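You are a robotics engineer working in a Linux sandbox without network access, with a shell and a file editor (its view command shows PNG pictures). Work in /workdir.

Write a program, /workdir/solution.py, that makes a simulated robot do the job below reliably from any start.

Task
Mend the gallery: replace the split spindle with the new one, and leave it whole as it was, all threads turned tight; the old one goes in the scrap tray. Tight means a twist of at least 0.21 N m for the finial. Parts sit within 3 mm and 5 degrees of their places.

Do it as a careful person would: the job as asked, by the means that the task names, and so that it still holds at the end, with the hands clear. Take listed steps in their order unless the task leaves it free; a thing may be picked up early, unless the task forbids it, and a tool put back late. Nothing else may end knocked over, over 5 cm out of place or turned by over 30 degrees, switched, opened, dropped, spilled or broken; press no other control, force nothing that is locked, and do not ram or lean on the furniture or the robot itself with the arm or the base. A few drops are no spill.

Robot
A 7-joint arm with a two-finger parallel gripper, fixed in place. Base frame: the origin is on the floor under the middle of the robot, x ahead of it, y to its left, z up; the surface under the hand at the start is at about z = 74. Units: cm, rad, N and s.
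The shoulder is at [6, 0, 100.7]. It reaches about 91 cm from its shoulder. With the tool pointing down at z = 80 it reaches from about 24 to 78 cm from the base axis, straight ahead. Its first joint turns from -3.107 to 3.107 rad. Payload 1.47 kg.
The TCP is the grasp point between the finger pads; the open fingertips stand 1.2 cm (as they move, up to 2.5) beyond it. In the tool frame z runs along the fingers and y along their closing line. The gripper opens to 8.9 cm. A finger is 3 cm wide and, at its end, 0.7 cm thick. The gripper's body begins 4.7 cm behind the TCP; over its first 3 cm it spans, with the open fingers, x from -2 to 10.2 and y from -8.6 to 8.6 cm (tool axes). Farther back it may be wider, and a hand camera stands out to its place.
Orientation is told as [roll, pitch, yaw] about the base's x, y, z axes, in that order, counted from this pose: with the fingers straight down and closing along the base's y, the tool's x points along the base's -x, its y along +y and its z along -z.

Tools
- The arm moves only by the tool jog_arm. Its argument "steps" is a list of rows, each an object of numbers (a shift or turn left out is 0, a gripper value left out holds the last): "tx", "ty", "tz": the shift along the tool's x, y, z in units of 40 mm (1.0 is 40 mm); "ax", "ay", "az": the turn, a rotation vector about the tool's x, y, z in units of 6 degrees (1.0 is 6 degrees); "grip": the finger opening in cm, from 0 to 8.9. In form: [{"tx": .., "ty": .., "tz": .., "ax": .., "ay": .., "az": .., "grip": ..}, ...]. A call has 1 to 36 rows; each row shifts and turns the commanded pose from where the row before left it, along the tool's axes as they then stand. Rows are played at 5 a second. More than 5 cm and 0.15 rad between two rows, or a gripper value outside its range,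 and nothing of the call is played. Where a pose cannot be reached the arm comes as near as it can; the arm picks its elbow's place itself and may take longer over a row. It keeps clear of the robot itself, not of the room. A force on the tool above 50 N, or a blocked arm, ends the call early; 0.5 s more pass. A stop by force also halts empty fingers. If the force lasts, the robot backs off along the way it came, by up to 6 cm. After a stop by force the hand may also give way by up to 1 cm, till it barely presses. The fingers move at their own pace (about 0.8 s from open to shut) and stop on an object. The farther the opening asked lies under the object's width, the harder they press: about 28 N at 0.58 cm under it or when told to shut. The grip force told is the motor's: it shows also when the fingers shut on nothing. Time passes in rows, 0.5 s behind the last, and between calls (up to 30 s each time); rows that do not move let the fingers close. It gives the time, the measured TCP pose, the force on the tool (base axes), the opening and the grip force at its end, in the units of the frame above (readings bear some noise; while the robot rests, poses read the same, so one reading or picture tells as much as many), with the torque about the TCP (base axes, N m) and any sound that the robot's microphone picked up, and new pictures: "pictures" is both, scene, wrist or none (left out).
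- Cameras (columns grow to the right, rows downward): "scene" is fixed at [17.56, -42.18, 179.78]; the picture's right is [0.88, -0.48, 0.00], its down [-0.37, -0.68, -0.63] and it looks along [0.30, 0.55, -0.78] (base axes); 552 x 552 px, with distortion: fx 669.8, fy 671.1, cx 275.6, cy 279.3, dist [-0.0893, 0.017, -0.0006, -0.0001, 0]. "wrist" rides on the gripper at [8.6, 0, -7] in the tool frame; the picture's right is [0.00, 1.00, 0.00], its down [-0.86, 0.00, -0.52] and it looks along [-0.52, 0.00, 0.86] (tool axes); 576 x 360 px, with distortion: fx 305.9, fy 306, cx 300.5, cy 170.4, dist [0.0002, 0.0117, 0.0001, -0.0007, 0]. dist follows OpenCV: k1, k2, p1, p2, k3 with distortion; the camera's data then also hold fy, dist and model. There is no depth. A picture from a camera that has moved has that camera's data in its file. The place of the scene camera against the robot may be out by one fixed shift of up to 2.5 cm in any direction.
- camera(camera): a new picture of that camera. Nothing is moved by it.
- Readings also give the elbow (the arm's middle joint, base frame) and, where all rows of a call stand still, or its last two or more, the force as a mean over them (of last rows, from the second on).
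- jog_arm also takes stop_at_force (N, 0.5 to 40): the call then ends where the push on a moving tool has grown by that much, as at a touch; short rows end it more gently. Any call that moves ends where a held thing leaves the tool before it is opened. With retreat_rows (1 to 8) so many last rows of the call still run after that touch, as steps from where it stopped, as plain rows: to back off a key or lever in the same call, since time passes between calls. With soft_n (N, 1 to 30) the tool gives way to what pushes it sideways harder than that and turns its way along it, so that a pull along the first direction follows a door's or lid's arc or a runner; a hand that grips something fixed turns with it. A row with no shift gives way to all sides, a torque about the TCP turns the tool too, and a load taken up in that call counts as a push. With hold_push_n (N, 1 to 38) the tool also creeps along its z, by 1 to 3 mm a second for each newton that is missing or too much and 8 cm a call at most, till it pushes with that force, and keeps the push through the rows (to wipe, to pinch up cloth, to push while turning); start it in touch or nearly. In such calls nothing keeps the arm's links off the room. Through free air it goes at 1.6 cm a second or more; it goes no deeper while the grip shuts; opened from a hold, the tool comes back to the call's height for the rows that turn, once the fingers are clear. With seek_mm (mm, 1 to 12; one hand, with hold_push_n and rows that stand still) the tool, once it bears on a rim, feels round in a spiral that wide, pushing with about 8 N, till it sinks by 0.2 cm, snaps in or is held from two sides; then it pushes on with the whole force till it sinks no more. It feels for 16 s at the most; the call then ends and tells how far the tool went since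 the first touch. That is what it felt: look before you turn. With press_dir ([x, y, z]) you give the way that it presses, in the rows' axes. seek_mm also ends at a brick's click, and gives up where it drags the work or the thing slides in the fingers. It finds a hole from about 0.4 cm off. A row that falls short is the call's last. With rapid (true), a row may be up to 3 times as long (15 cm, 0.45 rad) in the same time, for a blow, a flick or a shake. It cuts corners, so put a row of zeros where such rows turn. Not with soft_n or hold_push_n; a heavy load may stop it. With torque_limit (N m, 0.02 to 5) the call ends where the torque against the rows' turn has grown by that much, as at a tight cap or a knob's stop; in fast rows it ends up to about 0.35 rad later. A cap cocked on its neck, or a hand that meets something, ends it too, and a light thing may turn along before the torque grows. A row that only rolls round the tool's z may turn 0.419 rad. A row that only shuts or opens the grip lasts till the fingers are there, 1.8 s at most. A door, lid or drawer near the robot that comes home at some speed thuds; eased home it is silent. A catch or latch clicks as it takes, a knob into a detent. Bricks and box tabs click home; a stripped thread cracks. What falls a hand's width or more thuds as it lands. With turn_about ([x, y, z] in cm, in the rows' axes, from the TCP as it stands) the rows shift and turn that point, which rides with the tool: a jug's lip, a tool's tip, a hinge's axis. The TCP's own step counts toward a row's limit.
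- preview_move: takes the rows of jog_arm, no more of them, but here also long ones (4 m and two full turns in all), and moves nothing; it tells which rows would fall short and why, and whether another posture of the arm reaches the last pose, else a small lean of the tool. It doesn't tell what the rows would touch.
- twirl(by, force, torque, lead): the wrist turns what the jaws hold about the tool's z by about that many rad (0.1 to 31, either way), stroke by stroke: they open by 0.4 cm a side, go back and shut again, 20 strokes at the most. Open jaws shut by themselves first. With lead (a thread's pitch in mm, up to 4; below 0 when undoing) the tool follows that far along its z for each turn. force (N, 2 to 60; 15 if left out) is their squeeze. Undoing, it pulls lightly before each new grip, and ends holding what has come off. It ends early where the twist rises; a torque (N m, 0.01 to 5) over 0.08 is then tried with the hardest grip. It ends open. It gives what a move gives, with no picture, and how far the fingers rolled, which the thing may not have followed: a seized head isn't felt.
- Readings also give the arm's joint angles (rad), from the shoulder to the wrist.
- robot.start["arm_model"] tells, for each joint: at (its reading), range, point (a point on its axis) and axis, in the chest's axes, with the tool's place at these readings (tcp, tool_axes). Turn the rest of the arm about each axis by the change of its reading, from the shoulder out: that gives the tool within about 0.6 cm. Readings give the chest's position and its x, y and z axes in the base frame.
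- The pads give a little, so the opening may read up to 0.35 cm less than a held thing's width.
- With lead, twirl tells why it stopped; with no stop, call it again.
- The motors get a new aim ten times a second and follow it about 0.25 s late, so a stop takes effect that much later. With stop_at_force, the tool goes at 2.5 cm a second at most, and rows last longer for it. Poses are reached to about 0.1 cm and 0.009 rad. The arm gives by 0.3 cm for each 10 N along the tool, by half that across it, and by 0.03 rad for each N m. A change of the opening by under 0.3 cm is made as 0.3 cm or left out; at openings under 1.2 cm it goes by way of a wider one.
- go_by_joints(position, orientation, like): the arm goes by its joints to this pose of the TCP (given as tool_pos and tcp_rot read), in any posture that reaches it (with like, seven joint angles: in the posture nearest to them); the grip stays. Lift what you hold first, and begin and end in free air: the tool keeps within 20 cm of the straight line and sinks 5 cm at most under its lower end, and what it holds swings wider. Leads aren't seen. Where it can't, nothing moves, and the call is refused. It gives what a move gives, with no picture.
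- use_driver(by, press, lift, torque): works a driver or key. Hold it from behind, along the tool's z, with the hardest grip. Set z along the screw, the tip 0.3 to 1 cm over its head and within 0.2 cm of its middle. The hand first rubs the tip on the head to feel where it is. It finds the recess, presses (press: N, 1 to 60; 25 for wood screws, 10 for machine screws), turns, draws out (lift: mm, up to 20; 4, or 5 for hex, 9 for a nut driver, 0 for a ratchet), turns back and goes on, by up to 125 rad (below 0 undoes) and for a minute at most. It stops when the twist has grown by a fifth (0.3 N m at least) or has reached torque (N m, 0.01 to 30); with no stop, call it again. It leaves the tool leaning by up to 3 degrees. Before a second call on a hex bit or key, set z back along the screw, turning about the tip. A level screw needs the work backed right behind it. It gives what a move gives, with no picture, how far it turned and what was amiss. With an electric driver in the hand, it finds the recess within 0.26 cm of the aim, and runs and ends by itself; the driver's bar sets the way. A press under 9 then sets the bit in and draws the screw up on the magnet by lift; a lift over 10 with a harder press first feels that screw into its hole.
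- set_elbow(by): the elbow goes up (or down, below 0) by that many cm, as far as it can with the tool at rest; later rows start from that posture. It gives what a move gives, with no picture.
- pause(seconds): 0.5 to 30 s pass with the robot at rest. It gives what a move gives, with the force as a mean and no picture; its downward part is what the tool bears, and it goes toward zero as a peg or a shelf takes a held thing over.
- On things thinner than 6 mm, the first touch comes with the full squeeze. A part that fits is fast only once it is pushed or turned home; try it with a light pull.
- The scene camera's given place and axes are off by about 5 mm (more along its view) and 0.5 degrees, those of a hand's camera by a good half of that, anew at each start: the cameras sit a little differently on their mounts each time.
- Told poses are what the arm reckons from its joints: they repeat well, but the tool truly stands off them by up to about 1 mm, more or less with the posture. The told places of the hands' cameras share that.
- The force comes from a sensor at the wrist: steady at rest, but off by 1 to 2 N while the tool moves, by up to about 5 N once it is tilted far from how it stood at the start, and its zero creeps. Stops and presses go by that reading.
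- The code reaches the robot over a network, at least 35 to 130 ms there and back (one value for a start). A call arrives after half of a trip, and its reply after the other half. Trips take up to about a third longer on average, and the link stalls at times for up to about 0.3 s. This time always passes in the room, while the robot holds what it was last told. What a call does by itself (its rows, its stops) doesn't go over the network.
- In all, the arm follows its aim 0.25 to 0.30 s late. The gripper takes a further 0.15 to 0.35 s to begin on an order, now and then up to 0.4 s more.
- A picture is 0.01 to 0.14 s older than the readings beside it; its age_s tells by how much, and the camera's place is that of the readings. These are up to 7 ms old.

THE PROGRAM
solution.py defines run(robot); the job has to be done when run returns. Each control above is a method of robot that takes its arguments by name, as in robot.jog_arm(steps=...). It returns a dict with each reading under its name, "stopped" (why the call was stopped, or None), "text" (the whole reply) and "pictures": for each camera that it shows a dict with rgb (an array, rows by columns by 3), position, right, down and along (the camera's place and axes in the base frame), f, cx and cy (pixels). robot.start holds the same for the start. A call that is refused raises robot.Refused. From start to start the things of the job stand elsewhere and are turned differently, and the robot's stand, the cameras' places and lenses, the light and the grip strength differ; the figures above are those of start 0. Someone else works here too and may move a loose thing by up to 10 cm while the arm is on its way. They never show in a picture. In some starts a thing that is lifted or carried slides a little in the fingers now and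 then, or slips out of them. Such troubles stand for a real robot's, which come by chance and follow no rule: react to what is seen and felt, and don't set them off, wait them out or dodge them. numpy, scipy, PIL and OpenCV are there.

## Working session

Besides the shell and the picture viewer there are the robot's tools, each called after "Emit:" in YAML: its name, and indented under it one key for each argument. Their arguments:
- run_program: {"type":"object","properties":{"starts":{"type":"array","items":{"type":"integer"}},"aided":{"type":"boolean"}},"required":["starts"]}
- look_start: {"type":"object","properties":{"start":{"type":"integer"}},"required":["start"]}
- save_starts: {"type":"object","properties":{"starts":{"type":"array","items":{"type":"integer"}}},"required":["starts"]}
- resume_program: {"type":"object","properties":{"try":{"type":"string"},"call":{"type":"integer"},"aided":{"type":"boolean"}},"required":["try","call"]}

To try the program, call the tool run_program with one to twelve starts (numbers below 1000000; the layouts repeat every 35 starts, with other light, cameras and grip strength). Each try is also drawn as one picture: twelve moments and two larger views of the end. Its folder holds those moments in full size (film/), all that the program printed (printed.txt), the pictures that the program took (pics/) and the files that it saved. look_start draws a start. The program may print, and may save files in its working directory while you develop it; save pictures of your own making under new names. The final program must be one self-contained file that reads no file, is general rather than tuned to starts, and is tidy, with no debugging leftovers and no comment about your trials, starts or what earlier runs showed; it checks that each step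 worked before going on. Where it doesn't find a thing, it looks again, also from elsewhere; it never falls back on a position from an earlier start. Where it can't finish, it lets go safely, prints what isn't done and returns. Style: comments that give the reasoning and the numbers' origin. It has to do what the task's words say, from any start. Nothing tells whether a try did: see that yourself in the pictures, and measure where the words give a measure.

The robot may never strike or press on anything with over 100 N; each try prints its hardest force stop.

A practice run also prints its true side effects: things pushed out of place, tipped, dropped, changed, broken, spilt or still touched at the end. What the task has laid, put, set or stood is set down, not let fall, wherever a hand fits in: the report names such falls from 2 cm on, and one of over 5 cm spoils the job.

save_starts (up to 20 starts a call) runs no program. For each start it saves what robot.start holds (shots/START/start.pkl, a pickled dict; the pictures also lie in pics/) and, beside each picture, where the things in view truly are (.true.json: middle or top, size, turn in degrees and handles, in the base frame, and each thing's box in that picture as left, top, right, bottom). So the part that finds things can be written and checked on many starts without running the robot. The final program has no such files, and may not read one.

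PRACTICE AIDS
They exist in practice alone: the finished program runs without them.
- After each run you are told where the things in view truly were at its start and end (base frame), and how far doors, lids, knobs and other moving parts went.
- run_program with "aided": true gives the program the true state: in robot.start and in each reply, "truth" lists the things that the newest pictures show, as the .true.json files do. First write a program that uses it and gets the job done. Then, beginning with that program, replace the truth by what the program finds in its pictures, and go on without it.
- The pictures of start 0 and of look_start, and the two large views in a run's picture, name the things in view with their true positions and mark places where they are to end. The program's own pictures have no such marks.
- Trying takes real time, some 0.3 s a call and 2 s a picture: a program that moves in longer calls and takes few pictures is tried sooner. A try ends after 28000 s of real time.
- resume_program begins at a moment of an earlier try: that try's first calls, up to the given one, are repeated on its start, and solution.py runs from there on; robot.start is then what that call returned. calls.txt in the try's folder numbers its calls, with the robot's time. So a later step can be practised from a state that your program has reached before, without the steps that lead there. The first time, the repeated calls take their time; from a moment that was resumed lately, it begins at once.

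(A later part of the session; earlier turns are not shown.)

View /tmp/m.png

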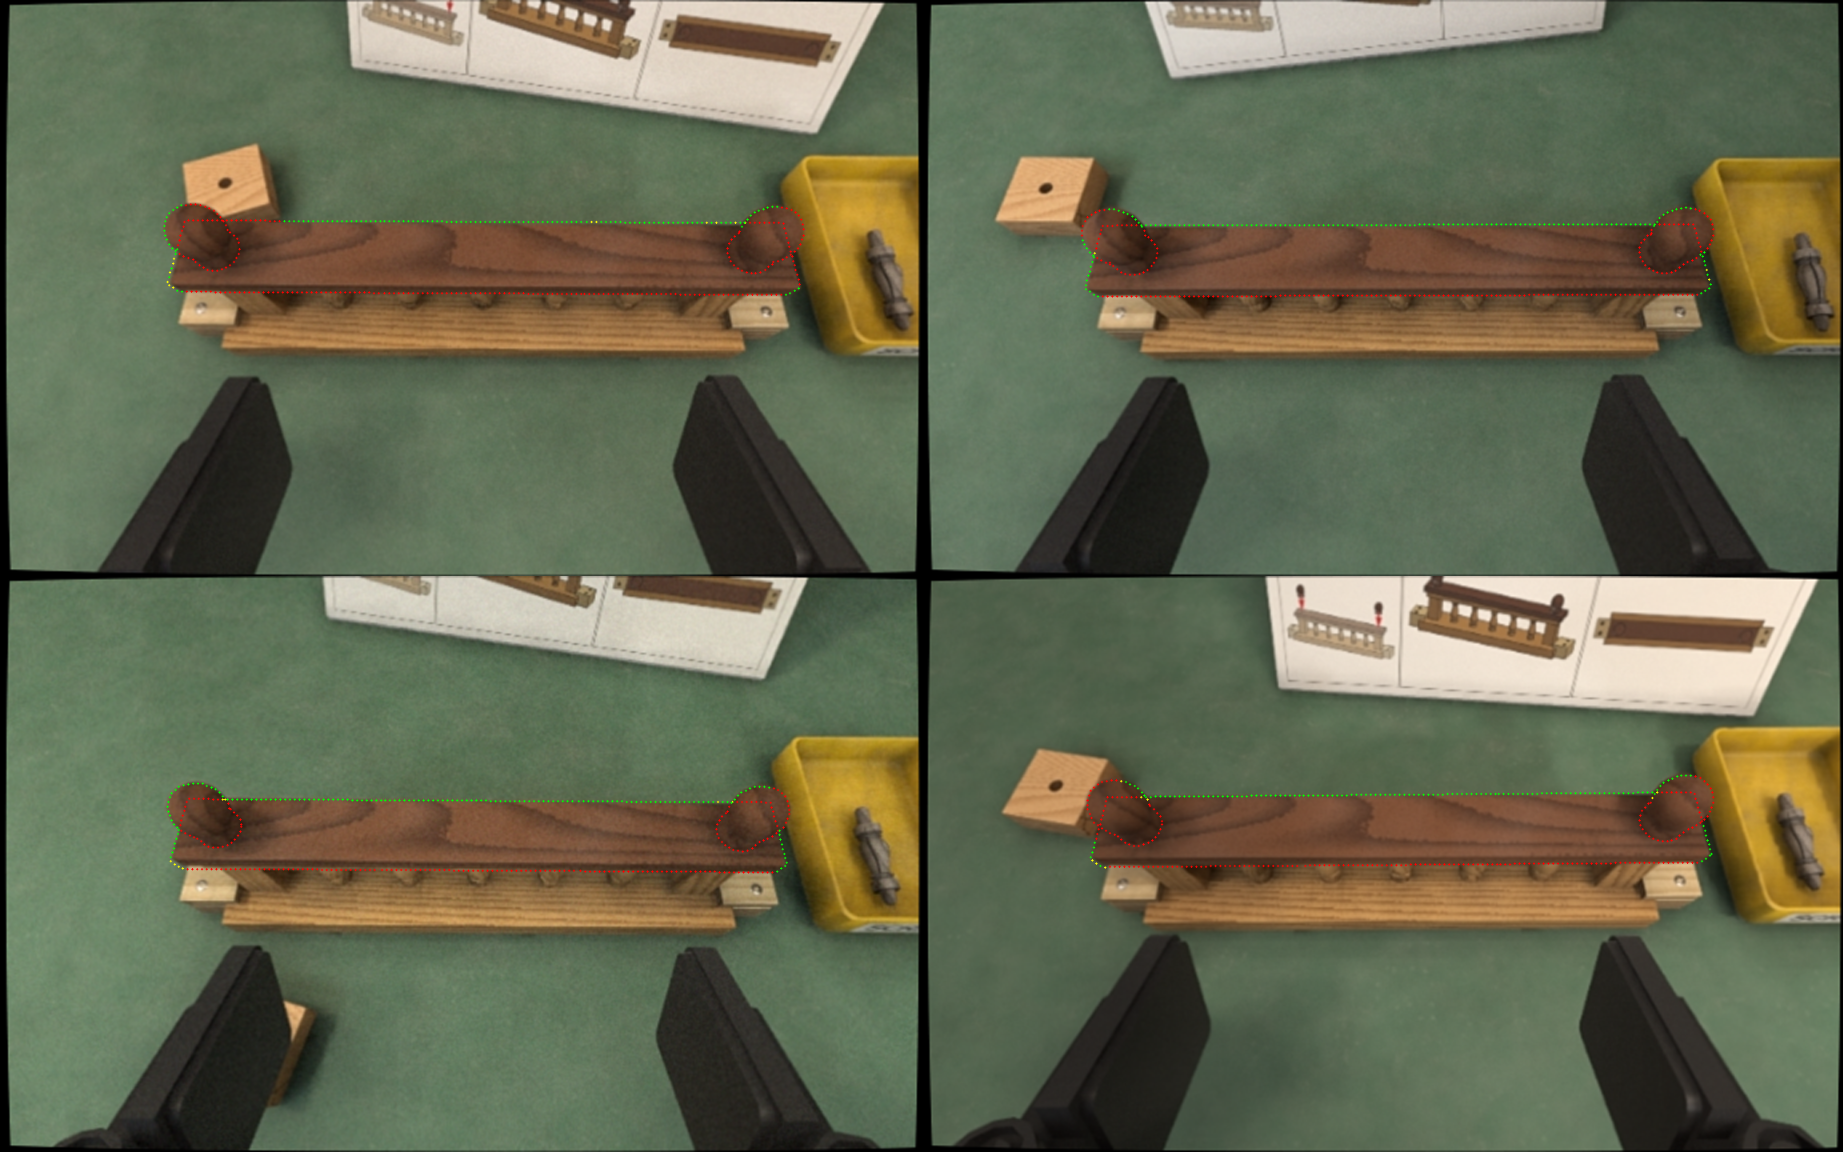

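```bash
cd /workdir/runs; for s in 6 11 25 26; do echo == $s; grep -n -B4 -A3 '^TEXT' 027_start$s/log.txt | cut -c1-260 | head -24; done
```

```text
== 6
243-> fit_spare 167 330.400
244-> take new spindle 167 330.400
245-> find spindle block 167 330.400
246-  #168 jog_arm 17  333.400 [58.57, 43.11, 96.24] F [-0.3, -0.1, -0.1] M [0.02, -0.05, 0.0] gap 8.880 0.200 q [-2.3, -1.2, 1.9, 0.5, -1.9, -1.3, 2.9] ['out of reach, approached as far as the arm can: row 11 (row 11: the arm is stretched; short by 3.3 cm and
247:TEXT 168 333.400 ['out of reach, approached as far as the arm can: row 11 (row 11: the arm is stretched; short by 3.3 cm and 0.052 rad)']
248-  #169 jog_arm 2  334.200 [58.45, 43.05, 96.56] F [-0.5, -0.2, -0.3] M [0.05, -0.09, -0.01] gap 8.880 0.000 q [-2.3, -1.2, 1.9, 0.4, -1.9, -1.3, 3.0] ['out of reach, approached as far as the arm can: row 1 (row 1: the arm is stretched; short by 1.6 cm and 
249:TEXT 169 334.200 ['out of reach, approached as far as the arm can: row 1 (row 1: the arm is stretched; short by 1.6 cm and 0.0 rad)']
250-  #170 go_by_joints 0  339.600 [58.43, 43.1, 96.54] F [-0.2, -0.6, 0.3] M [0.11, -0.03, 0.0] gap 8.880 0.000 q [0.7, 0.9, 0.0, 0.8, -0.0, 1.5, 0.0] 
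251-  #171 jog_arm 12  342.600 [60.0, 53.78, 88.46] F [-0.5, -0.1, -0.4] M [0.05, -0.1, -0.02] gap 8.880 0.100 q [0.8, 0.8, 0.0, 1.4, -0.1, 0.4, 0.0] 
252-  #172 jog_arm 3  343.700 [60.01, 53.81, 88.6] F [-0.5, 0.0, -0.3] M [0.03, -0.09, -0.04] gap 8.880 0.000 q [0.8, 0.8, 0.0, 1.4, -0.1, 0.4, 0.0] 
--
476-  #330 picture v018_screw_on_take_find_look_down_on
477-> spot finial 330 607.600
478-SPOT finial [40.92 53.09 75.94] err [-0.08  0.09  0.04] yaw 63.000 (-94.0, 0) agree 1.000
479-  #331 jog_arm 9  609.400 [39.81, 51.29, 86.85] F [0.4, 0.0, -0.4] M [0.02, 0.04, 0.01] gap 4.530 0.100 q [3.1, -1.3, -1.6, 1.8, -1.5, 1.3, 0.7] ['out of reach, approached as far as the arm can: row 3 (row 3: joint 1 at its end (1 is at the shoulder); shor
480:TEXT 331 609.400 ['out of reach, approached as far as the arm can: row 3 (row 3: joint 1 at its end (1 is at the shoulder); short by 0.6 cm and 0.087 rad)']
481-  #332 jog_arm 5  611.000 [39.94, 51.2, 99.16] F [0.4, -0.2, 0.8] M [0.01, 0.07, 0.02] gap 4.530 0.000 q [3.1, -0.9, -1.6, 1.7, -1.0, 1.2, 0.6] ['out of reach, approached as far as the arm can: row 5 (row 5: joint 1 at its end (1 is at the shoulder); short
482:TEXT 332 611.000 ['out of reach, approached as far as the arm can: row 5 (row 5: joint 1 at its end (1 is at the shoulder); short by 0.8 cm and 0.0 rad)']
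483-  #333 go_by_joints 0  614.100 [39.92, 51.21, 99.17] F [0.6, -0.1, 0.4] M [0.02, 0.08, -0.01] gap 4.530 0.000 q [1.0, 0.5, -0.0, 1.3, 0.0, 1.4, 0.0] 
484-  #334 jog_arm 8  616.200 [40.9, 53.09, 82.22] F [0.2, 0.1, 0.9] M [0.0, 0.03, 0.0] gap 4.530 0.000 q [1.0, 0.7, 0.0, 1.4, -0.0, 1.0, 0.0] 
485-  #335 jog_arm 3  617.400 [40.91, 53.09, 82.26] F [0.4, 0.1, 0.9] M [-0.01, 0.05, 0.0] gap 4.530 0.100 q [1.0, 0.7, 0.0, 1.4, -0.0, 1.0, 0.0] 
--
499-> sink 343 630.800
500-  #344 jog_arm 21 {'stop_at_force': 3} 635.000 [53.04, 51.03, 87.13] F [1.1, 0.0, 0.9] M [0.0, 0.06, 0.01] gap 2.670 28.400 q [0.6, 1.0, 0.4, 0.9, -0.3, 1.3, -2.4] ["stopped in row 18: the force on the tool changed by as much as was asked; the commanded po
== 11
917-  #631 picture v026_screw_on_take_find_look_down_on
918-> spot finial 631 990.100
919-SPOT finial [35.8  52.69 75.89] err [-0.1  -0.11 -0.01] yaw 64.600 (-95.0, 0) agree 1.000
920-  #632 jog_arm 9  991.600 [34.86, 51.0, 86.79] F [-0.4, -0.3, -0.2] M [0.03, -0.05, -0.03] gap 4.520 0.100 q [3.1, -1.2, -1.6, 1.9, -1.4, 1.3, 0.8] ['out of reach, approached as far as the arm can: row 3 (row 3: joint 1 at its end (1 is at the shoulder); s
921:TEXT 632 991.600 ['out of reach, approached as far as the arm can: row 3 (row 3: joint 1 at its end (1 is at the shoulder); short by 0.4 cm and 0.052 rad)']
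922-  #633 jog_arm 5  993.300 [34.81, 51.03, 100.0] F [-0.1, -0.4, -0.3] M [0.06, -0.02, -0.01] gap 4.520 0.000 q [3.1, -1.0, -1.4, 1.7, -1.2, 1.4, 0.7] 
923-  #634 go_by_joints 0  996.400 [34.82, 51.05, 99.99] F [0.0, -0.8, 0.1] M [0.1, 0.0, 0.01] gap 4.520 0.000 q [1.0, 0.4, 0.0, 1.4, -0.0, 1.3, 0.0] 
924-  #635 jog_arm 8  998.600 [35.79, 52.61, 82.12] F [-0.3, -0.6, 0.0] M [0.08, -0.02, 0.01] gap 4.520 0.100 q [1.0, 0.6, 0.0, 1.6, -0.0, 0.9, 0.0] 
== 25
209-  #160 jog_arm 1  372.300 [58.13, 35.84, 85.25] F [0.1, -0.2, -0.1] M [0.06, -0.02, 0.03] gap 4.000 20.300 q [-0.0, 0.9, 0.9, 1.4, -0.7, 1.2, -0.6] 
210-GRIPPED capping 0 ([58.1, 36.0, 83.2], -90.0, 0)
211-> lift 160 372.300
212-  #161 jog_arm 9 {'stop_at_force': 7} 374.800 [58.13, 35.87, 88.47] F [-0.4, -0.1, -0.2] M [0.02, -0.08, 0.0] gap 2.960 0.200 q [-0.0, 0.9, 1.0, 1.4, -0.7, 1.3, -0.6] ['stopped in row 9: the held thing left the tool; the commanded pose is now the measured 
213:TEXT 161 374.800 ['stopped in row 9: the held thing left the tool; the commanded pose is now the measured one']
214-HAND 161 374.800 capping off [ 0.1  -0.15  3.2 ] tilt 0 0
215-  #162 jog_arm 1 {'stop_at_force': 12} 375.600 [58.12, 35.86, 88.46] F [-0.4, 0.2, -0.1] M [-0.02, -0.08, 0.0] gap 0.000 16.600 q [-0.0, 0.9, 1.0, 1.4, -0.7, 1.3, -0.6] 
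216-MISHAP 162 375.600 the capping has slipped out of the fingers [58.12 35.86 88.46]
--
600-> screw_on finial 424 785.300
601-> take finial 424 785.300
602-> find finial 424 785.300
603-  #425 jog_arm 15  788.100 [46.81, 53.99, 91.97] F [0.5, 0.2, 0.2] M [-0.03, 0.03, 0.04] gap 8.880 0.100 q [3.1, -1.2, -1.6, 1.6, -1.5, 1.1, 0.5] ['out of reach, approached as far as the arm can: row 10 (row 10: joint 1 at its end (1 is at the shoulder); s
604:TEXT 425 788.100 ['out of reach, approached as far as the arm can: row 10 (row 10: joint 1 at its end (1 is at the shoulder); short by 1.5 cm and 0.035 rad)']
605-  #426 jog_arm 3  789.100 [46.92, 53.87, 95.02] F [0.1, -0.1, 0.4] M [0.01, 0.0, 0.03] gap 8.880 0.000 q [3.1, -1.2, -1.6, 1.6, -1.4, 1.1, 0.5] ['out of reach, approached as far as the arm can: row 2 (row 2: joint 1 at its end (1 is at the shoulder); short
606:TEXT 426 789.100 ['out of reach, approached as far as the arm can: row 2 (row 2: joint 1 at its end (1 is at the shoulder); short by 2.3 cm and 0.0 rad)']
607-  #427 go_by_joints 0  792.900 [46.93, 53.9, 94.99] F [-0.1, -0.5, 0.4] M [0.08, -0.03, 0.0] gap 8.880 0.100 q [0.9, 0.8, 0.0, 0.9, -0.0, 1.4, 0.0] 
608-  #428 jog_arm 10  795.500 [45.13, 58.95, 86.77] F [0.4, 0.0, 0.2] M [0.01, 0.03, 0.05] gap 8.880 0.000 q [1.0, 0.6, 0.0, 1.7, -0.0, 0.3, 0.0] 
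609-  #429 jog_arm 3  796.700 [45.12, 58.95, 86.77] F [0.6, -0.1, 0.2] M [0.02, 0.05, 0.07] gap 8.880 0.000 q [1.0, 0.6, 0.0, 1.7, -0.0, 0.3, 0.0] 
== 26
309-  #205 jog_arm 4 {'stop_at_force': 7} 391.800 [37.01, 28.88, 78.13] F [0.2, 0.5, -0.8] M [-0.07, 0.03, 0.0] gap 3.000 28.000 q [1.2, 0.2, -0.4, 2.4, 0.2, 0.5, -0.9] 
310-HAND 205 391.800 top rail off [ 0.07 -0.01  0.03] tilt 0 0
311-> sound 205 391.800
312-  #206 jog_arm 13  393.100 [36.96, 28.87, 87.38] F [0.0, 0.4, -0.3] M [-0.06, 0.0, 0.0] gap 0.000 21.300 q [1.2, -0.0, -0.5, 2.4, -0.0, 0.8, -0.8] ['stopped in row 4: the held thing left the tool; the commanded pose is now the measured one']
313:TEXT 206 393.100 ['stopped in row 4: the held thing left the tool; the commanded pose is now the measured one']
314-HAND 206 393.100 top rail off [ 0.1   0.08 10.78] tilt 0 0
315-MISHAP 206 393.100 the top rail has slipped out of the fingers [36.96 28.87 87.38]
316-TRUTH [('spindle', [48.0, 46.0, 78.5], -90.0, 0), ('spindle', [48.0, 41.0, 78.5], -90.0, 0), ('spindle', [48.0, 36.0, 78.5], -90.0, 0), ('spindle', [48.0, 31.0, 78.5], -129.0, 0), ('spindle', [48.0, 26.0, 78.5], -90.0, 0), ('top rail', [37.1, 29.0, 74.6], 
--
501-> screw_on finial 338 625.000
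502-> take finial 338 625.000
503-> find finial 338 625.000
504-  #339 jog_arm 17  628.400 [35.99, 55.99, 92.3] F [0.1, 0.8, -0.2] M [-0.09, 0.0, 0.0] gap 8.880 0.000 q [3.1, -1.2, -1.6, 1.9, -1.5, 1.0, 0.6] ['out of reach, approached as far as the arm can: row 13 (row 13: joint 1 at its end (1 is at the shoulder); sho
505:TEXT 339 628.400 ['out of reach, approached as far as the arm can: row 13 (row 13: joint 1 at its end (1 is at the shoulder); short by 2.7 cm and 0.105 rad)']
506-  #340 jog_arm 3  629.500 [35.96, 55.98, 99.94] F [0.1, 0.7, -0.5] M [-0.05, 0.0, 0.0] gap 8.880 0.100 q [3.1, -1.1, -1.5, 1.8, -1.3, 1.1, 0.6] 
507-  #341 go_by_joints 0  633.100 [35.97, 55.98, 99.93] F [0.4, 0.8, -0.8] M [-0.11, 0.05, 0.01] gap 8.880 0.000 q [1.1, 0.6, 0.0, 1.1, -0.0, 1.4, 0.0] 
508-  #342 jog_arm 11  635.900 [35.44, 58.64, 86.7] F [0.0, 0.7, -0.4] M [-0.06, -0.01, -0.01] gap 8.880 0.100 q [1.1, 0.5, 0.0, 2.0, -0.0, 0.2, 0.0] 
```

```bash
cd /workdir/runs; grep -E '^(GALLERY|MISHAP|GRIPPED|SPOT new|SOUND|> (fit_spare|park|review))' 027_start24/log.txt | cut -c1-170 | tail -32; for s in 26 28 29; do echo == $s; grep -E '^(GALLERY|MISHAP|SPOT (top|fin|cap))' 027_start$s/log.txt | cut -c1-150 | head -9; done
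```

```text
> park 176 400.600
GRIPPED split spindle -14 ([63.0, 26.0, 78.5], -90.0, 0)
> fit_spare 207 453.600
GRIPPED new spindle 30 ([71.3, 49.6, 78.7], -125.0, 0)
SOUND 0.000
MISHAP 454 727.500 the new spindle does not go into its socket [64.14 25.86 85.89]
> park 454 727.500
> fit_spare 459 741.300
SPOT new spindle [46.67 57.78 74.9 ] err [-0.03  0.08  0.  ] yaw 143.800 (64.0, 92) agree 0.987
SPOT new spindle [46.58 57.85 74.9 ] err [-0.12  0.15  0.  ] yaw 144.000 (64.0, 92) agree 0.963
GRIPPED new spindle -85 ([46.7, 57.7, 74.9], 62.0, 91)
MISHAP 474 765.000 the new spindle has to be gripped another way [44.91 59.08 79.41]
> review 474 765.000
> park 518 831.300
MISHAP 521 840.700 something lies where the new spindle was to be put down [52.49 49.69 82.43]
> review 521 840.700
> park 543 878.000
MISHAP 546 887.300 something lies where the new spindle was to be put down [52.53 49.66 82.44]
> review 546 887.300
> park 582 939.100
MISHAP 585 948.800 something lies where the new spindle was to be put down [52.52 49.7  82.52]
> review 585 948.800
> park 622 1004.200
> fit_spare 627 1017.900
SPOT new spindle [50.29 50.31 74.9 ] err [-0.01  0.11  0.  ] yaw -39.100 (-129.0, 92) agree 0.973
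SPOT new spindle [50.26 50.24 74.9 ] err [-0.04  0.04  0.  ] yaw -39.100 (-129.0, 92) agree 0.953
MISHAP 640 1036.100 the fingers met something over the new spindle [51.82 48.96 82.33]
> review 640 1036.100
SPOT new spindle [50.28 50.3  74.9 ] err [-0.02  0.1   0.  ] yaw -39.100 (-129.0, 92) agree 0.976
> fit_spare 674 1082.500
SPOT new spindle [50.27 50.29 74.9 ] err [-0.03  0.09  0.  ] yaw -39.100 (-129.0, 92) agree 1.000
MISHAP 677 1088.100 the hand cannot get at the new spindle [47.8  47.55 84.87]
== 26
GALLERY [48.06 35.91 74.01] -90.120 mount [-0.06  0.04 -0.15] [0.08 0.24 0.02]
SPOT top rail [37.04 28.98 74.61] err [ 0.04 -0.02  0.01] yaw -90.100 (-90.0, 0) agree 1.000
SPOT top rail [36.95 29.07 74.61] err [-0.05  0.07  0.01] yaw -90.000 (-90.0, 0) agree 1.000
MISHAP 206 393.100 the top rail has slipped out of the fingers [36.96 28.87 87.38]
SPOT top rail [37.12 28.95 74.61] err [ 0.02 -0.05  0.01] yaw -90.400 (-90.0, 0) agree 1.000
SPOT top rail [37.01 29.05 74.61] err [-0.09  0.05  0.01] yaw -90.300 (-90.0, 0) agree 1.000
SPOT capping [29.05 28.93 74.61] err [ 0.05 -0.07  0.01] yaw -90.000 (-90.0, 0) agree 1.000
SPOT capping [28.95 28.86 74.61] err [-0.05 -0.14  0.01] yaw -89.900 (-90.0, 0) agree 1.000
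SPOT finial [36.94  6.06 75.96] err [0.04 0.06 0.06] yaw 39.300 (-117.0, 0) agree 1.000
== 28
GALLERY [67.98 20.99 73.96] -90.090 mount [ 0.07 -0.1   0.27] [-0.12  0.11  0.05]
SPOT top rail [57.94 15.02 74.56] err [ 0.04  0.02 -0.04] yaw -90.200 (-90.0, 0) agree 1.000
SPOT top rail [57.9  15.13 74.56] err [ 0.    0.13 -0.04] yaw -90.100 (-90.0, 0) agree 1.000
MISHAP 246 518.200 the fingers met something over the top rail [57.83 14.98 82.11]
SPOT top rail [60.75 20.4  74.56] err [ 0.05 -0.   -0.04] yaw 89.400 (-91.0, 0) agree 1.000
SPOT top rail [60.73 20.43 74.56] err [ 0.03  0.03 -0.04] yaw 89.400 (-91.0, 0) agree 1.000
MISHAP 252 526.400 the hand cannot get at the top rail [57.05 20.39 90.1 ]
SPOT top rail [60.73 20.43 74.56] err [ 0.03  0.03 -0.04] yaw 89.400 (-91.0, 0) agree 1.000
SPOT capping [50.   15.1  74.56] err [-0.    0.   -0.04] yaw -90.100 (-90.0, 0) agree 1.000
== 29
GALLERY [57.98 30.93 73.99] -90.040 mount [ 0.02 -0.05 -0.07] [-0.08  0.08  0.11]
SPOT top rail [48.06 24.93 74.59] err [-0.04 -0.07 -0.01] yaw -90.100 (-90.0, 0) agree 1.000
SPOT top rail [48.06 24.88 74.59] err [-0.04 -0.12 -0.01] yaw -90.000 (-90.0, 0) agree 1.000
MISHAP 206 410.100 the fingers met something over the top rail [47.98 24.86 82.1 ]
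SPOT top rail [50.41 29.8  74.59] err [ 0.01 -0.1  -0.01] yaw 89.200 (-91.0, 0) agree 1.000
SPOT top rail [50.43 29.79 74.59] err [ 0.03 -0.11 -0.01] yaw 89.200 (-91.0, 0) agree 1.000
MISHAP 212 418.600 the hand cannot get at the top rail [46.69 29.82 90.08]
SPOT top rail [50.42 29.79 74.59] err [ 0.02 -0.11 -0.01] yaw 89.200 (-91.0, 0) agree 1.000
SPOT capping [39.91 25.06 74.59] err [ 0.01 -0.04 -0.01] yaw -90.100 (-90.0, 0) agree 1.000
```

```bash
cd /workdir/runs; cat > /tmp/t2.py <<'E'
import re,glob,numpy as np
for d in sorted(glob.glob('/workdir/runs/027_start*')):
    step='';out=[];state=0
    for l in open(d+'/log.txt'):
        w=l.split()
        if l.startswith('> ') and w[1] in('remove','scrap','fit_spare','put_on','screw_on','inspect','park','find','sound'): step=w[1]
        m=re.search(r'\[(-?[\d.]+), (-?[\d.]+), (-?[\d.]+)\] F .* gap ([\d.]+) ([\d.]+) q \[([^\]]*)\]',l)
        if not m: continue
        p=np.array(m.groups()[:3],float); q=np.array(m.group(6).split(','),float)
        off=q[0]-np.arctan2(p[1],p[0]-6)
        s=int(abs(off)/0.7)
        if s>state and s>=2: out.append(f'{w[0]} {step} {off:.1f} q={q[:3]} grip={float(m.group(5)):.0f}')
        if s<2 and state>=2: out.append(f'back {w[0]}')
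        state=s
    print(d[-7:],out)
E
python3 /tmp/t2.py; grep -E '^  #(15[5-9]|16[0-8]) ' 027_start6/log.txt | cut -c1-190
```

```text
start11 ['#12  -1.6 q=[-0.8  0.2  1.8] grip=0', 'back #15', '#63 park -1.9 q=[-1.7  0.8  1.8] grip=27', '#68 remove -2.7 q=[-1.8 -0.9  2.2] grip=0', '#77 remove -2.9 q=[-2.  -0.8  2.7] grip=27', '#85 remove -2.9 q=[-2.  -0.8  2.6] grip=28', 'back #127', '#142 scrap -1.9 q=[-1.2 -0.5  1.8] grip=0', 'back #145', '#501 find 1.8 q=[ 2.6 -0.4 -1.9] grip=0', '#513 sound 2.3 q=[ 3.  -0.6 -2.1] grip=28', 'back #525', '#528 find 1.5 q=[ 2.4 -0.5 -1.5] grip=0', '#539 sound 2.2 q=[ 2.9 -0.7 -2. ] grip=28', 'back #551', '#566 find 1.7 q=[ 2.2 -0.9 -1.5] grip=28', '#572 find 2.2 q=[ 2.7 -0.2 -2.2] grip=29', '#576 find 2.2 q=[ 2.7 -0.2 -2.2] grip=28', '#580 find 2.2 q=[ 2.7 -0.2 -2.2] grip=28', '#584 find 2.2 q=[ 2.7 -0.2 -2.2] grip=28', '#588 find 2.2 q=[ 2.7 -0.2 -2.2] grip=28', '#592 find 2.2 q=[ 2.7 -0.2 -2.2] grip=28', '#596 find 2.2 q=[ 2.7 -0.2 -2.2] grip=28', 'back #634', '#717 find -2.9 q=[-2.  -0.9  2.7] grip=0', '#726 find -2.9 q=[-2.  -0.9  2.7] grip=0', '#744 find -2.9 q=[-2.  -0.9  2.7] grip=0']
start13 ['#68 remove -2.7 q=[-1.9 -1.1  2.2] grip=0', '#77 remove -3.0 q=[-2.2 -1.   2.6] grip=21', '#81 remove -3.0 q=[-2.2 -1.   2.6] grip=22', '#85 remove -3.0 q=[-2.2 -1.   2.6] grip=21', '#89 remove -3.0 q=[-2.2 -1.   2.6] grip=21', '#93 remove -3.0 q=[-2.2 -1.   2.6] grip=21', '#97 remove -3.0 q=[-2.2 -1.   2.6] grip=21', '#101 remove -3.0 q=[-2.2 -1.   2.6] grip=21', '#105 remove -3.0 q=[-2.2 -1.   2.6] grip=21', '#109 remove -3.0 q=[-2.2 -1.   2.5] grip=20', '#113 remove -3.0 q=[-2.2 -1.   2.6] grip=21', '#117 remove -3.0 q=[-2.2 -1.   2.5] grip=21', '#121 remove -3.0 q=[-2.2 -1.   2.6] grip=21', '#125 remove -3.0 q=[-2.2 -1.   2.6] grip=20',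 '#129 remove -3.0 q=[-2.2 -1.   2.5] grip=21', '#133 remove -3.0 q=[-2.2 -1.   2.5] grip=21', '#137 remove -3.0 q=[-2.2 -1.   2.5] grip=21', '#141 remove -3.0 q=[-2.2 -1.   2.5] grip=21', '#145 remove -3.0 q=[-2.2 -1.   2.5] grip=21', '#164 park -2.2 q=[-1.5 -0.5  2.2] grip=21', '#167 remove -2.6 q=[-2.  -0.8  2.2] grip=0', '#188 find -2.6 q=[-2.1 -1.   2.1] grip=0', '#211 find -2.5 q=[-1.6 -1.   2.1] grip=0', 'back #234']
start20 ['#406 find -2.7 q=[-2.9 -1.   2.4] grip=0', 'back #412', '#415 find -2.6 q=[-2.8 -1.   2.4] grip=0', 'back #421', '#424 find -2.6 q=[-2.8 -1.1  2.3] grip=0', 'back #430', '#433 find -2.6 q=[-2.8 -1.1  2.2] grip=0', 'back #439', '#442 find -2.5 q=[-2.7 -1.1  2.1] grip=0', 'back #448']
start22 ['#1  1.4 q=[ 1.4 -1.  -0.7] grip=0', 'back #2', '#302 find 2.1 q=[ 1.7 -0.7 -1.8] grip=21', '#308 find 2.7 q=[ 2.3 -0.4 -2.7] grip=21', '#312 find 2.7 q=[ 2.3 -0.4 -2.6] grip=21', '#316 find 2.7 q=[ 2.3 -0.4 -2.6] grip=21', '#320 find 2.7 q=[ 2.3 -0.4 -2.7] grip=21', '#324 find 2.7 q=[ 2.3 -0.4 -2.7] grip=21', '#328 find 2.7 q=[ 2.3 -0.4 -2.7] grip=21', '#332 find 2.7 q=[ 2.3 -0.4 -2.6] grip=21', '#336 find 2.4 q=[ 2.  -0.5 -2.3] grip=20', '#340 find 2.2 q=[ 1.8 -0.7 -2. ] grip=21', '#344 find 2.2 q=[ 1.8 -0.7 -2. ] grip=21', '#372 find 2.2 q=[ 1.8 -0.7 -1.9] grip=21', '#383 find 2.6 q=[ 2.8 -0.7 -2.4] grip=0', '#403 find 2.9 q=[ 2.9 -1.  -2.4] grip=21', '#407 find 2.9 q=[ 2.9 -1.  -2.4] grip=21', '#411 find 2.9 q=[ 2.9 -1.  -2.4] grip=21', '#415 find 2.9 q=[ 2.9 -1.  -2.4] grip=21', '#419 find 2.9 q=[ 2.9 -1.  -2.4] grip=21', '#423 find 2.9 q=[ 2.9 -1.  -2.4] grip=21', '#427 find 2.9 q=[ 2.9 -1.  -2.4] grip=21', '#431 find 2.9 q=[ 2.9 -1.  -2.4] grip=21', '#435 find 2.9 q=[ 2.9 -1.  -2.4] grip=21', '#439 find 2.9 q=[ 2.9 -1.  -2.4] grip=21', '#443 find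 2.9 q=[ 2.9 -1.  -2.4] grip=22', '#447 find 2.9 q=[ 2.9 -1.  -2.4] grip=21', '#451 find 2.9 q=[ 2.9 -1.  -2.4] grip=21', '#455 find 2.9 q=[ 2.9 -1.  -2.4] grip=21', '#459 find 2.9 q=[ 2.9 -1.  -2.4] grip=21', '#463 find 2.9 q=[ 2.9 -1.  -2.4] grip=21', '#467 find 2.9 q=[ 2.9 -1.  -2.4] grip=21', '#515 find 2.2 q=[ 2.4 -0.6 -2.1] grip=0', 'back #518', '#542 find -2.7 q=[-2.5 -0.4  2.7] grip=0', '#548 inspect -2.3 q=[-2.3  0.1  2.6] grip=0']
start24 []
start25 ['#330 find 2.1 q=[ 2.5 -0.8 -1.8] grip=21', 'back #427']
start26 ['#122 park -1.7 q=[-0.8  0.7  1.7] grip=28', 'back #127', '#134 park -1.4 q=[-0.7  0.7  1.5] grip=28', 'back #135', '#138 park -1.4 q=[-0.7  0.7  1.5] grip=0', 'back #139', '#155 find -2.0 q=[-1.9 -0.3  2.1] grip=28', '#158 find -2.2 q=[-2.1 -0.6  2.3] grip=28', 'back #162', '#276 find 1.7 q=[ 2.2 -0.5 -1.7] grip=29', '#282 find 2.2 q=[ 2.7 -0.2 -2.2] grip=28', '#286 find 2.2 q=[ 2.7 -0.2 -2.2] grip=29', '#290 find 2.2 q=[ 2.7 -0.2 -2.2] grip=28', '#294 find 2.2 q=[ 2.7 -0.2 -2.2] grip=28', '#298 find 2.2 q=[ 2.7 -0.2 -2.2] grip=28', '#302 find 2.2 q=[ 2.7 -0.2 -2.2] grip=28', '#306 find 2.2 q=[ 2.7 -0.2 -2.2] grip=28', 'back #341', '#408 find -2.1 q=[-2.   0.7  2.2] grip=0']
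start27 ['#497 find -1.7 q=[-1.6  0.4  1.8] grip=0', '#500 inspect -2.4 q=[-1.7  0.   2.6] grip=0', '#509 inspect -2.5 q=[-1.8  0.   2.7] grip=0', '#518 inspect -2.4 q=[-1.7  0.   2.7] grip=0', '#521 find -2.8 q=[-1.9 -0.7  2.7] grip=0', '#527 inspect -2.5 q=[-1.8  0.   2.7] grip=0']
start28 ['#322 find 1.7 q=[ 1.5 -0.1 -1.8] grip=0', '#325 find 2.2 q=[ 2.8 -0.5 -2.2] grip=0', 'back #340', '#343 find 1.6 q=[ 1.4 -0.6 -1.6] grip=0', '#349 find 2.3 q=[ 3. -1. -2.] grip=0']
start29 ['#122 park -1.4 q=[-0.8  0.6  1.4] grip=28', 'back #123', '#126 park -1.4 q=[-0.8  0.6  1.4] grip=0', 'back #127', '#165 find -1.7 q=[-1.7  0.5  1.8] grip=0', 'back #168', '#210 find -1.5 q=[-0.9 -0.2  1.6] grip=0', 'back #216', '#231 find -1.5 q=[-0.9 -0.1  1.6] grip=0', 'back #237']
start30 ['#9  -2.0 q=[-1.2 -0.6  2. ] grip=0', 'back #12', '#63 park -1.8 q=[-1.9 -0.2  1.8] grip=28', '#65 park -2.1 q=[-2.2 -0.4  2.1] grip=28', '#68 remove -2.6 q=[-1.9 -1.1  1.9] grip=0', '#77 remove -2.9 q=[-2.2 -0.8  2.6] grip=28', '#81 remove -2.9 q=[-2.2 -0.8  2.6] grip=28', '#124 park -2.1 q=[-1.6 -0.3  2.2] grip=28', '#127 remove -2.4 q=[-1.9 -0.7  2.2] grip=0', '#138 park -2.2 q=[-1.7 -0.5  2.2] grip=28', 'back #145', '#148 find -2.5 q=[-2.1 -0.9  2.1] grip=0', '#161 find -2.1 q=[-2.2 -0.6  2.2] grip=28', '#165 find -2.9 q=[-3.   0.1  3. ] grip=0', 'back #217', '#240 find -2.5 q=[-1.9  0.6  2.6] grip=0', 'back #251', '#254 find -1.4 q=[-0.9  0.7  1.4] grip=28', 'back #255', '#267 find -2.2 q=[-2.3  0.5  2.1] grip=0', 'back #273', '#404 inspect -2.9 q=[-2.3  0.3  3.1] grip=0', '#410 find -2.8 q=[-2.1 -0.7  2.7] grip=0', '#416 inspect -2.4 q=[-1.8  0.3  2.6] grip=0', '#419 find -2.8 q=[-2.1 -0.7  2.7] grip=0', '#425 inspect -2.5 q=[-1.9  0.3  2.7] grip=0', '#428 find -2.8 q=[-2.1 -0.7  2.7] grip=0', '#434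 inspect -2.4 q=[-1.8  0.3  2.6] grip=0', '#437 find -2.8 q=[-2.1 -0.7  2.7] grip=0', '#443 inspect -2.5 q=[-1.9  0.3  2.6] grip=0', '#446 find -2.8 q=[-2.1 -0.7  2.7] grip=0', '#452 inspect -2.5 q=[-1.9  0.3  2.7] grip=0']
_start6 ['#63 park -1.7 q=[-1.5  0.5  1.7] grip=28', 'back #65', '#67 park -1.8 q=[-1.6  0.4  1.7] grip=0', '#68 remove -2.8 q=[-2.  -1.1  2.2] grip=0', '#77 remove -2.9 q=[-2.1 -1.   2.6] grip=28', '#81 remove -2.9 q=[-2.1 -1.   2.6] grip=28', '#85 remove -2.9 q=[-2.1 -1.   2.6] grip=28', '#89 remove -2.9 q=[-2.1 -1.   2.6] grip=28', '#93 remove -2.9 q=[-2.1 -1.   2.6] grip=27', '#97 remove -2.9 q=[-2.1 -1.   2.6] grip=28', '#101 remove -2.9 q=[-2.1 -1.   2.6] grip=28', '#105 remove -2.9 q=[-2.1 -1.   2.6] grip=28', '#123 park -2.1 q=[-1.3 -0.4  2.1] grip=28', 'back #127', '#165 find -1.9 q=[-1.8 -0.5  1.5] grip=0', '#168 find -3.0 q=[-2.3 -1.2  1.9] grip=0', 'back #170', '#227 find 1.8 q=[ 2.6 -0.3 -1.8] grip=0', '#239 sound 2.4 q=[ 3.  -0.8 -2.1] grip=28', 'back #251', '#257 find 1.5 q=[ 1.7 -0.3 -1.5] grip=0', '#272 find 2.4 q=[ 2.8 -0.4 -2.3] grip=28', '#276 find 2.4 q=[ 2.8 -0.4 -2.3] grip=28', '#280 find 2.4 q=[ 2.8 -0.4 -2.3] grip=28', '#284 find 2.4 q=[ 2.8 -0.4 -2.3] grip=28', '#288 find 2.4 q=[ 2.8 -0.4 -2.3] grip=28', '#292 find 2.4 q=[ 2.8 -0.4 -2.3] grip=28', '#296 find 2.3 q=[ 2.7 -0.4 -2.3] grip=28', '#331 find 2.1 q=[ 3.1 -1.3 -1.6] grip=0', 'back #333', '#420 find -2.8 q=[-2.  -0.8  2.7] grip=0']
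  #155 jog_arm 3  310.000 [53.0, 31.09, 81.36] F [0.2, 0.0, 0.3] M [-0.01, 0.02, -0.01] gap 3.360 0.100 q [0.1, 0.7, 0.6, 1.6, -0.3, 1.2, 0.7] 
  #156 jog_arm 1  311.300 [53.03, 31.06, 81.37] F [0.4, -1.4, 0.6] M [-0.11, -0.02, 0.0] gap 1.560 27.500 q [0.1, 0.7, 0.6, 1.6, -0.3, 1.2, 0.7] 
  #157 jog_arm 7 {'stop_at_force': 7} 313.300 [53.03, 31.11, 83.96] F [0.1, -0.3, 0.3] M [0.03, 0.01, -0.02] gap 1.560 27.700 q [0.1, 0.7, 0.6, 1.5, -0.3, 1.2, 0.7] 
  #158 jog_arm 20  318.200 [54.38, 6.1, 83.51] F [-0.5, -0.4, 0.0] M [0.07, -0.02, 0.05] gap 1.560 28.400 q [-0.5, 0.2, 0.6, 2.4, -2.6, 0.2, 2.6] 
  #159 jog_arm 3  319.300 [54.39, 6.1, 83.54] F [-0.5, -0.6, 0.0] M [0.09, -0.02, 0.06] gap 1.560 28.200 q [-0.5, 0.2, 0.6, 2.4, -2.6, 0.2, 2.6] 
  #160 picture v008_scrap_stays
  #161 jog_arm 8 {'stop_at_force': 3.0} 321.600 [54.46, 6.06, 79.54] F [0.1, -0.4, 0.1] M [0.07, 0.06, 0.05] gap 1.560 27.700 q [-0.5, 0.3, 0.6, 2.4, -2.6, 0.4, 2.6] 
  #162 jog_arm 16 {'stop_at_force': 2.5} 324.200 [54.52, 6.08, 78.04] F [-0.2, -0.1, 0.2] M [0.04, -0.06, 0.02] gap 1.560 27.500 q [-0.5, 0.3, 0.6, 2.4, -2.7, 0.4, 2.6] ["stopped in row 10: 
  #163 jog_arm 1  325.600 [54.48, 6.07, 78.04] F [-0.3, -0.3, -0.5] M [0.07, -0.07, 0.04] gap 3.120 0.100 q [-0.5, 0.3, 0.6, 2.4, -2.7, 0.4, 2.6] 
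  #164 jog_arm 3  326.800 [54.41, 6.09, 83.54] F [-0.3, -0.3, -0.3] M [0.06, -0.05, 0.03] gap 3.120 0.000 q [-0.5, 0.2, 0.6, 2.4, -2.6, 0.2, 2.6] 
  #165 jog_arm 9  329.200 [53.4, 5.61, 96.19] F [0.1, -0.3, 0.0] M [0.06, 0.01, 0.02] gap 8.880 0.000 q [-1.8, -0.5, 1.5, 2.1, -2.1, -0.8, 2.2] 
  #166 jog_arm 3  330.400 [53.39, 5.62, 96.2] F [0.0, -0.2, 0.0] M [0.06, 0.0, 0.02] gap 8.880 0.100 q [-1.8, -0.5, 1.5, 2.1, -2.1, -0.8, 2.2] 
  #167 picture v009_scrap_scrapped_find_look_down_on
  #168 jog_arm 17  333.400 [58.57, 43.11, 96.24] F [-0.3, -0.1, -0.1] M [0.02, -0.05, 0.0] gap 8.880 0.200 q [-2.3, -1.2, 1.9, 0.5, -1.9, -1.3, 2.9] ['out of reach, approached as far as the 
```

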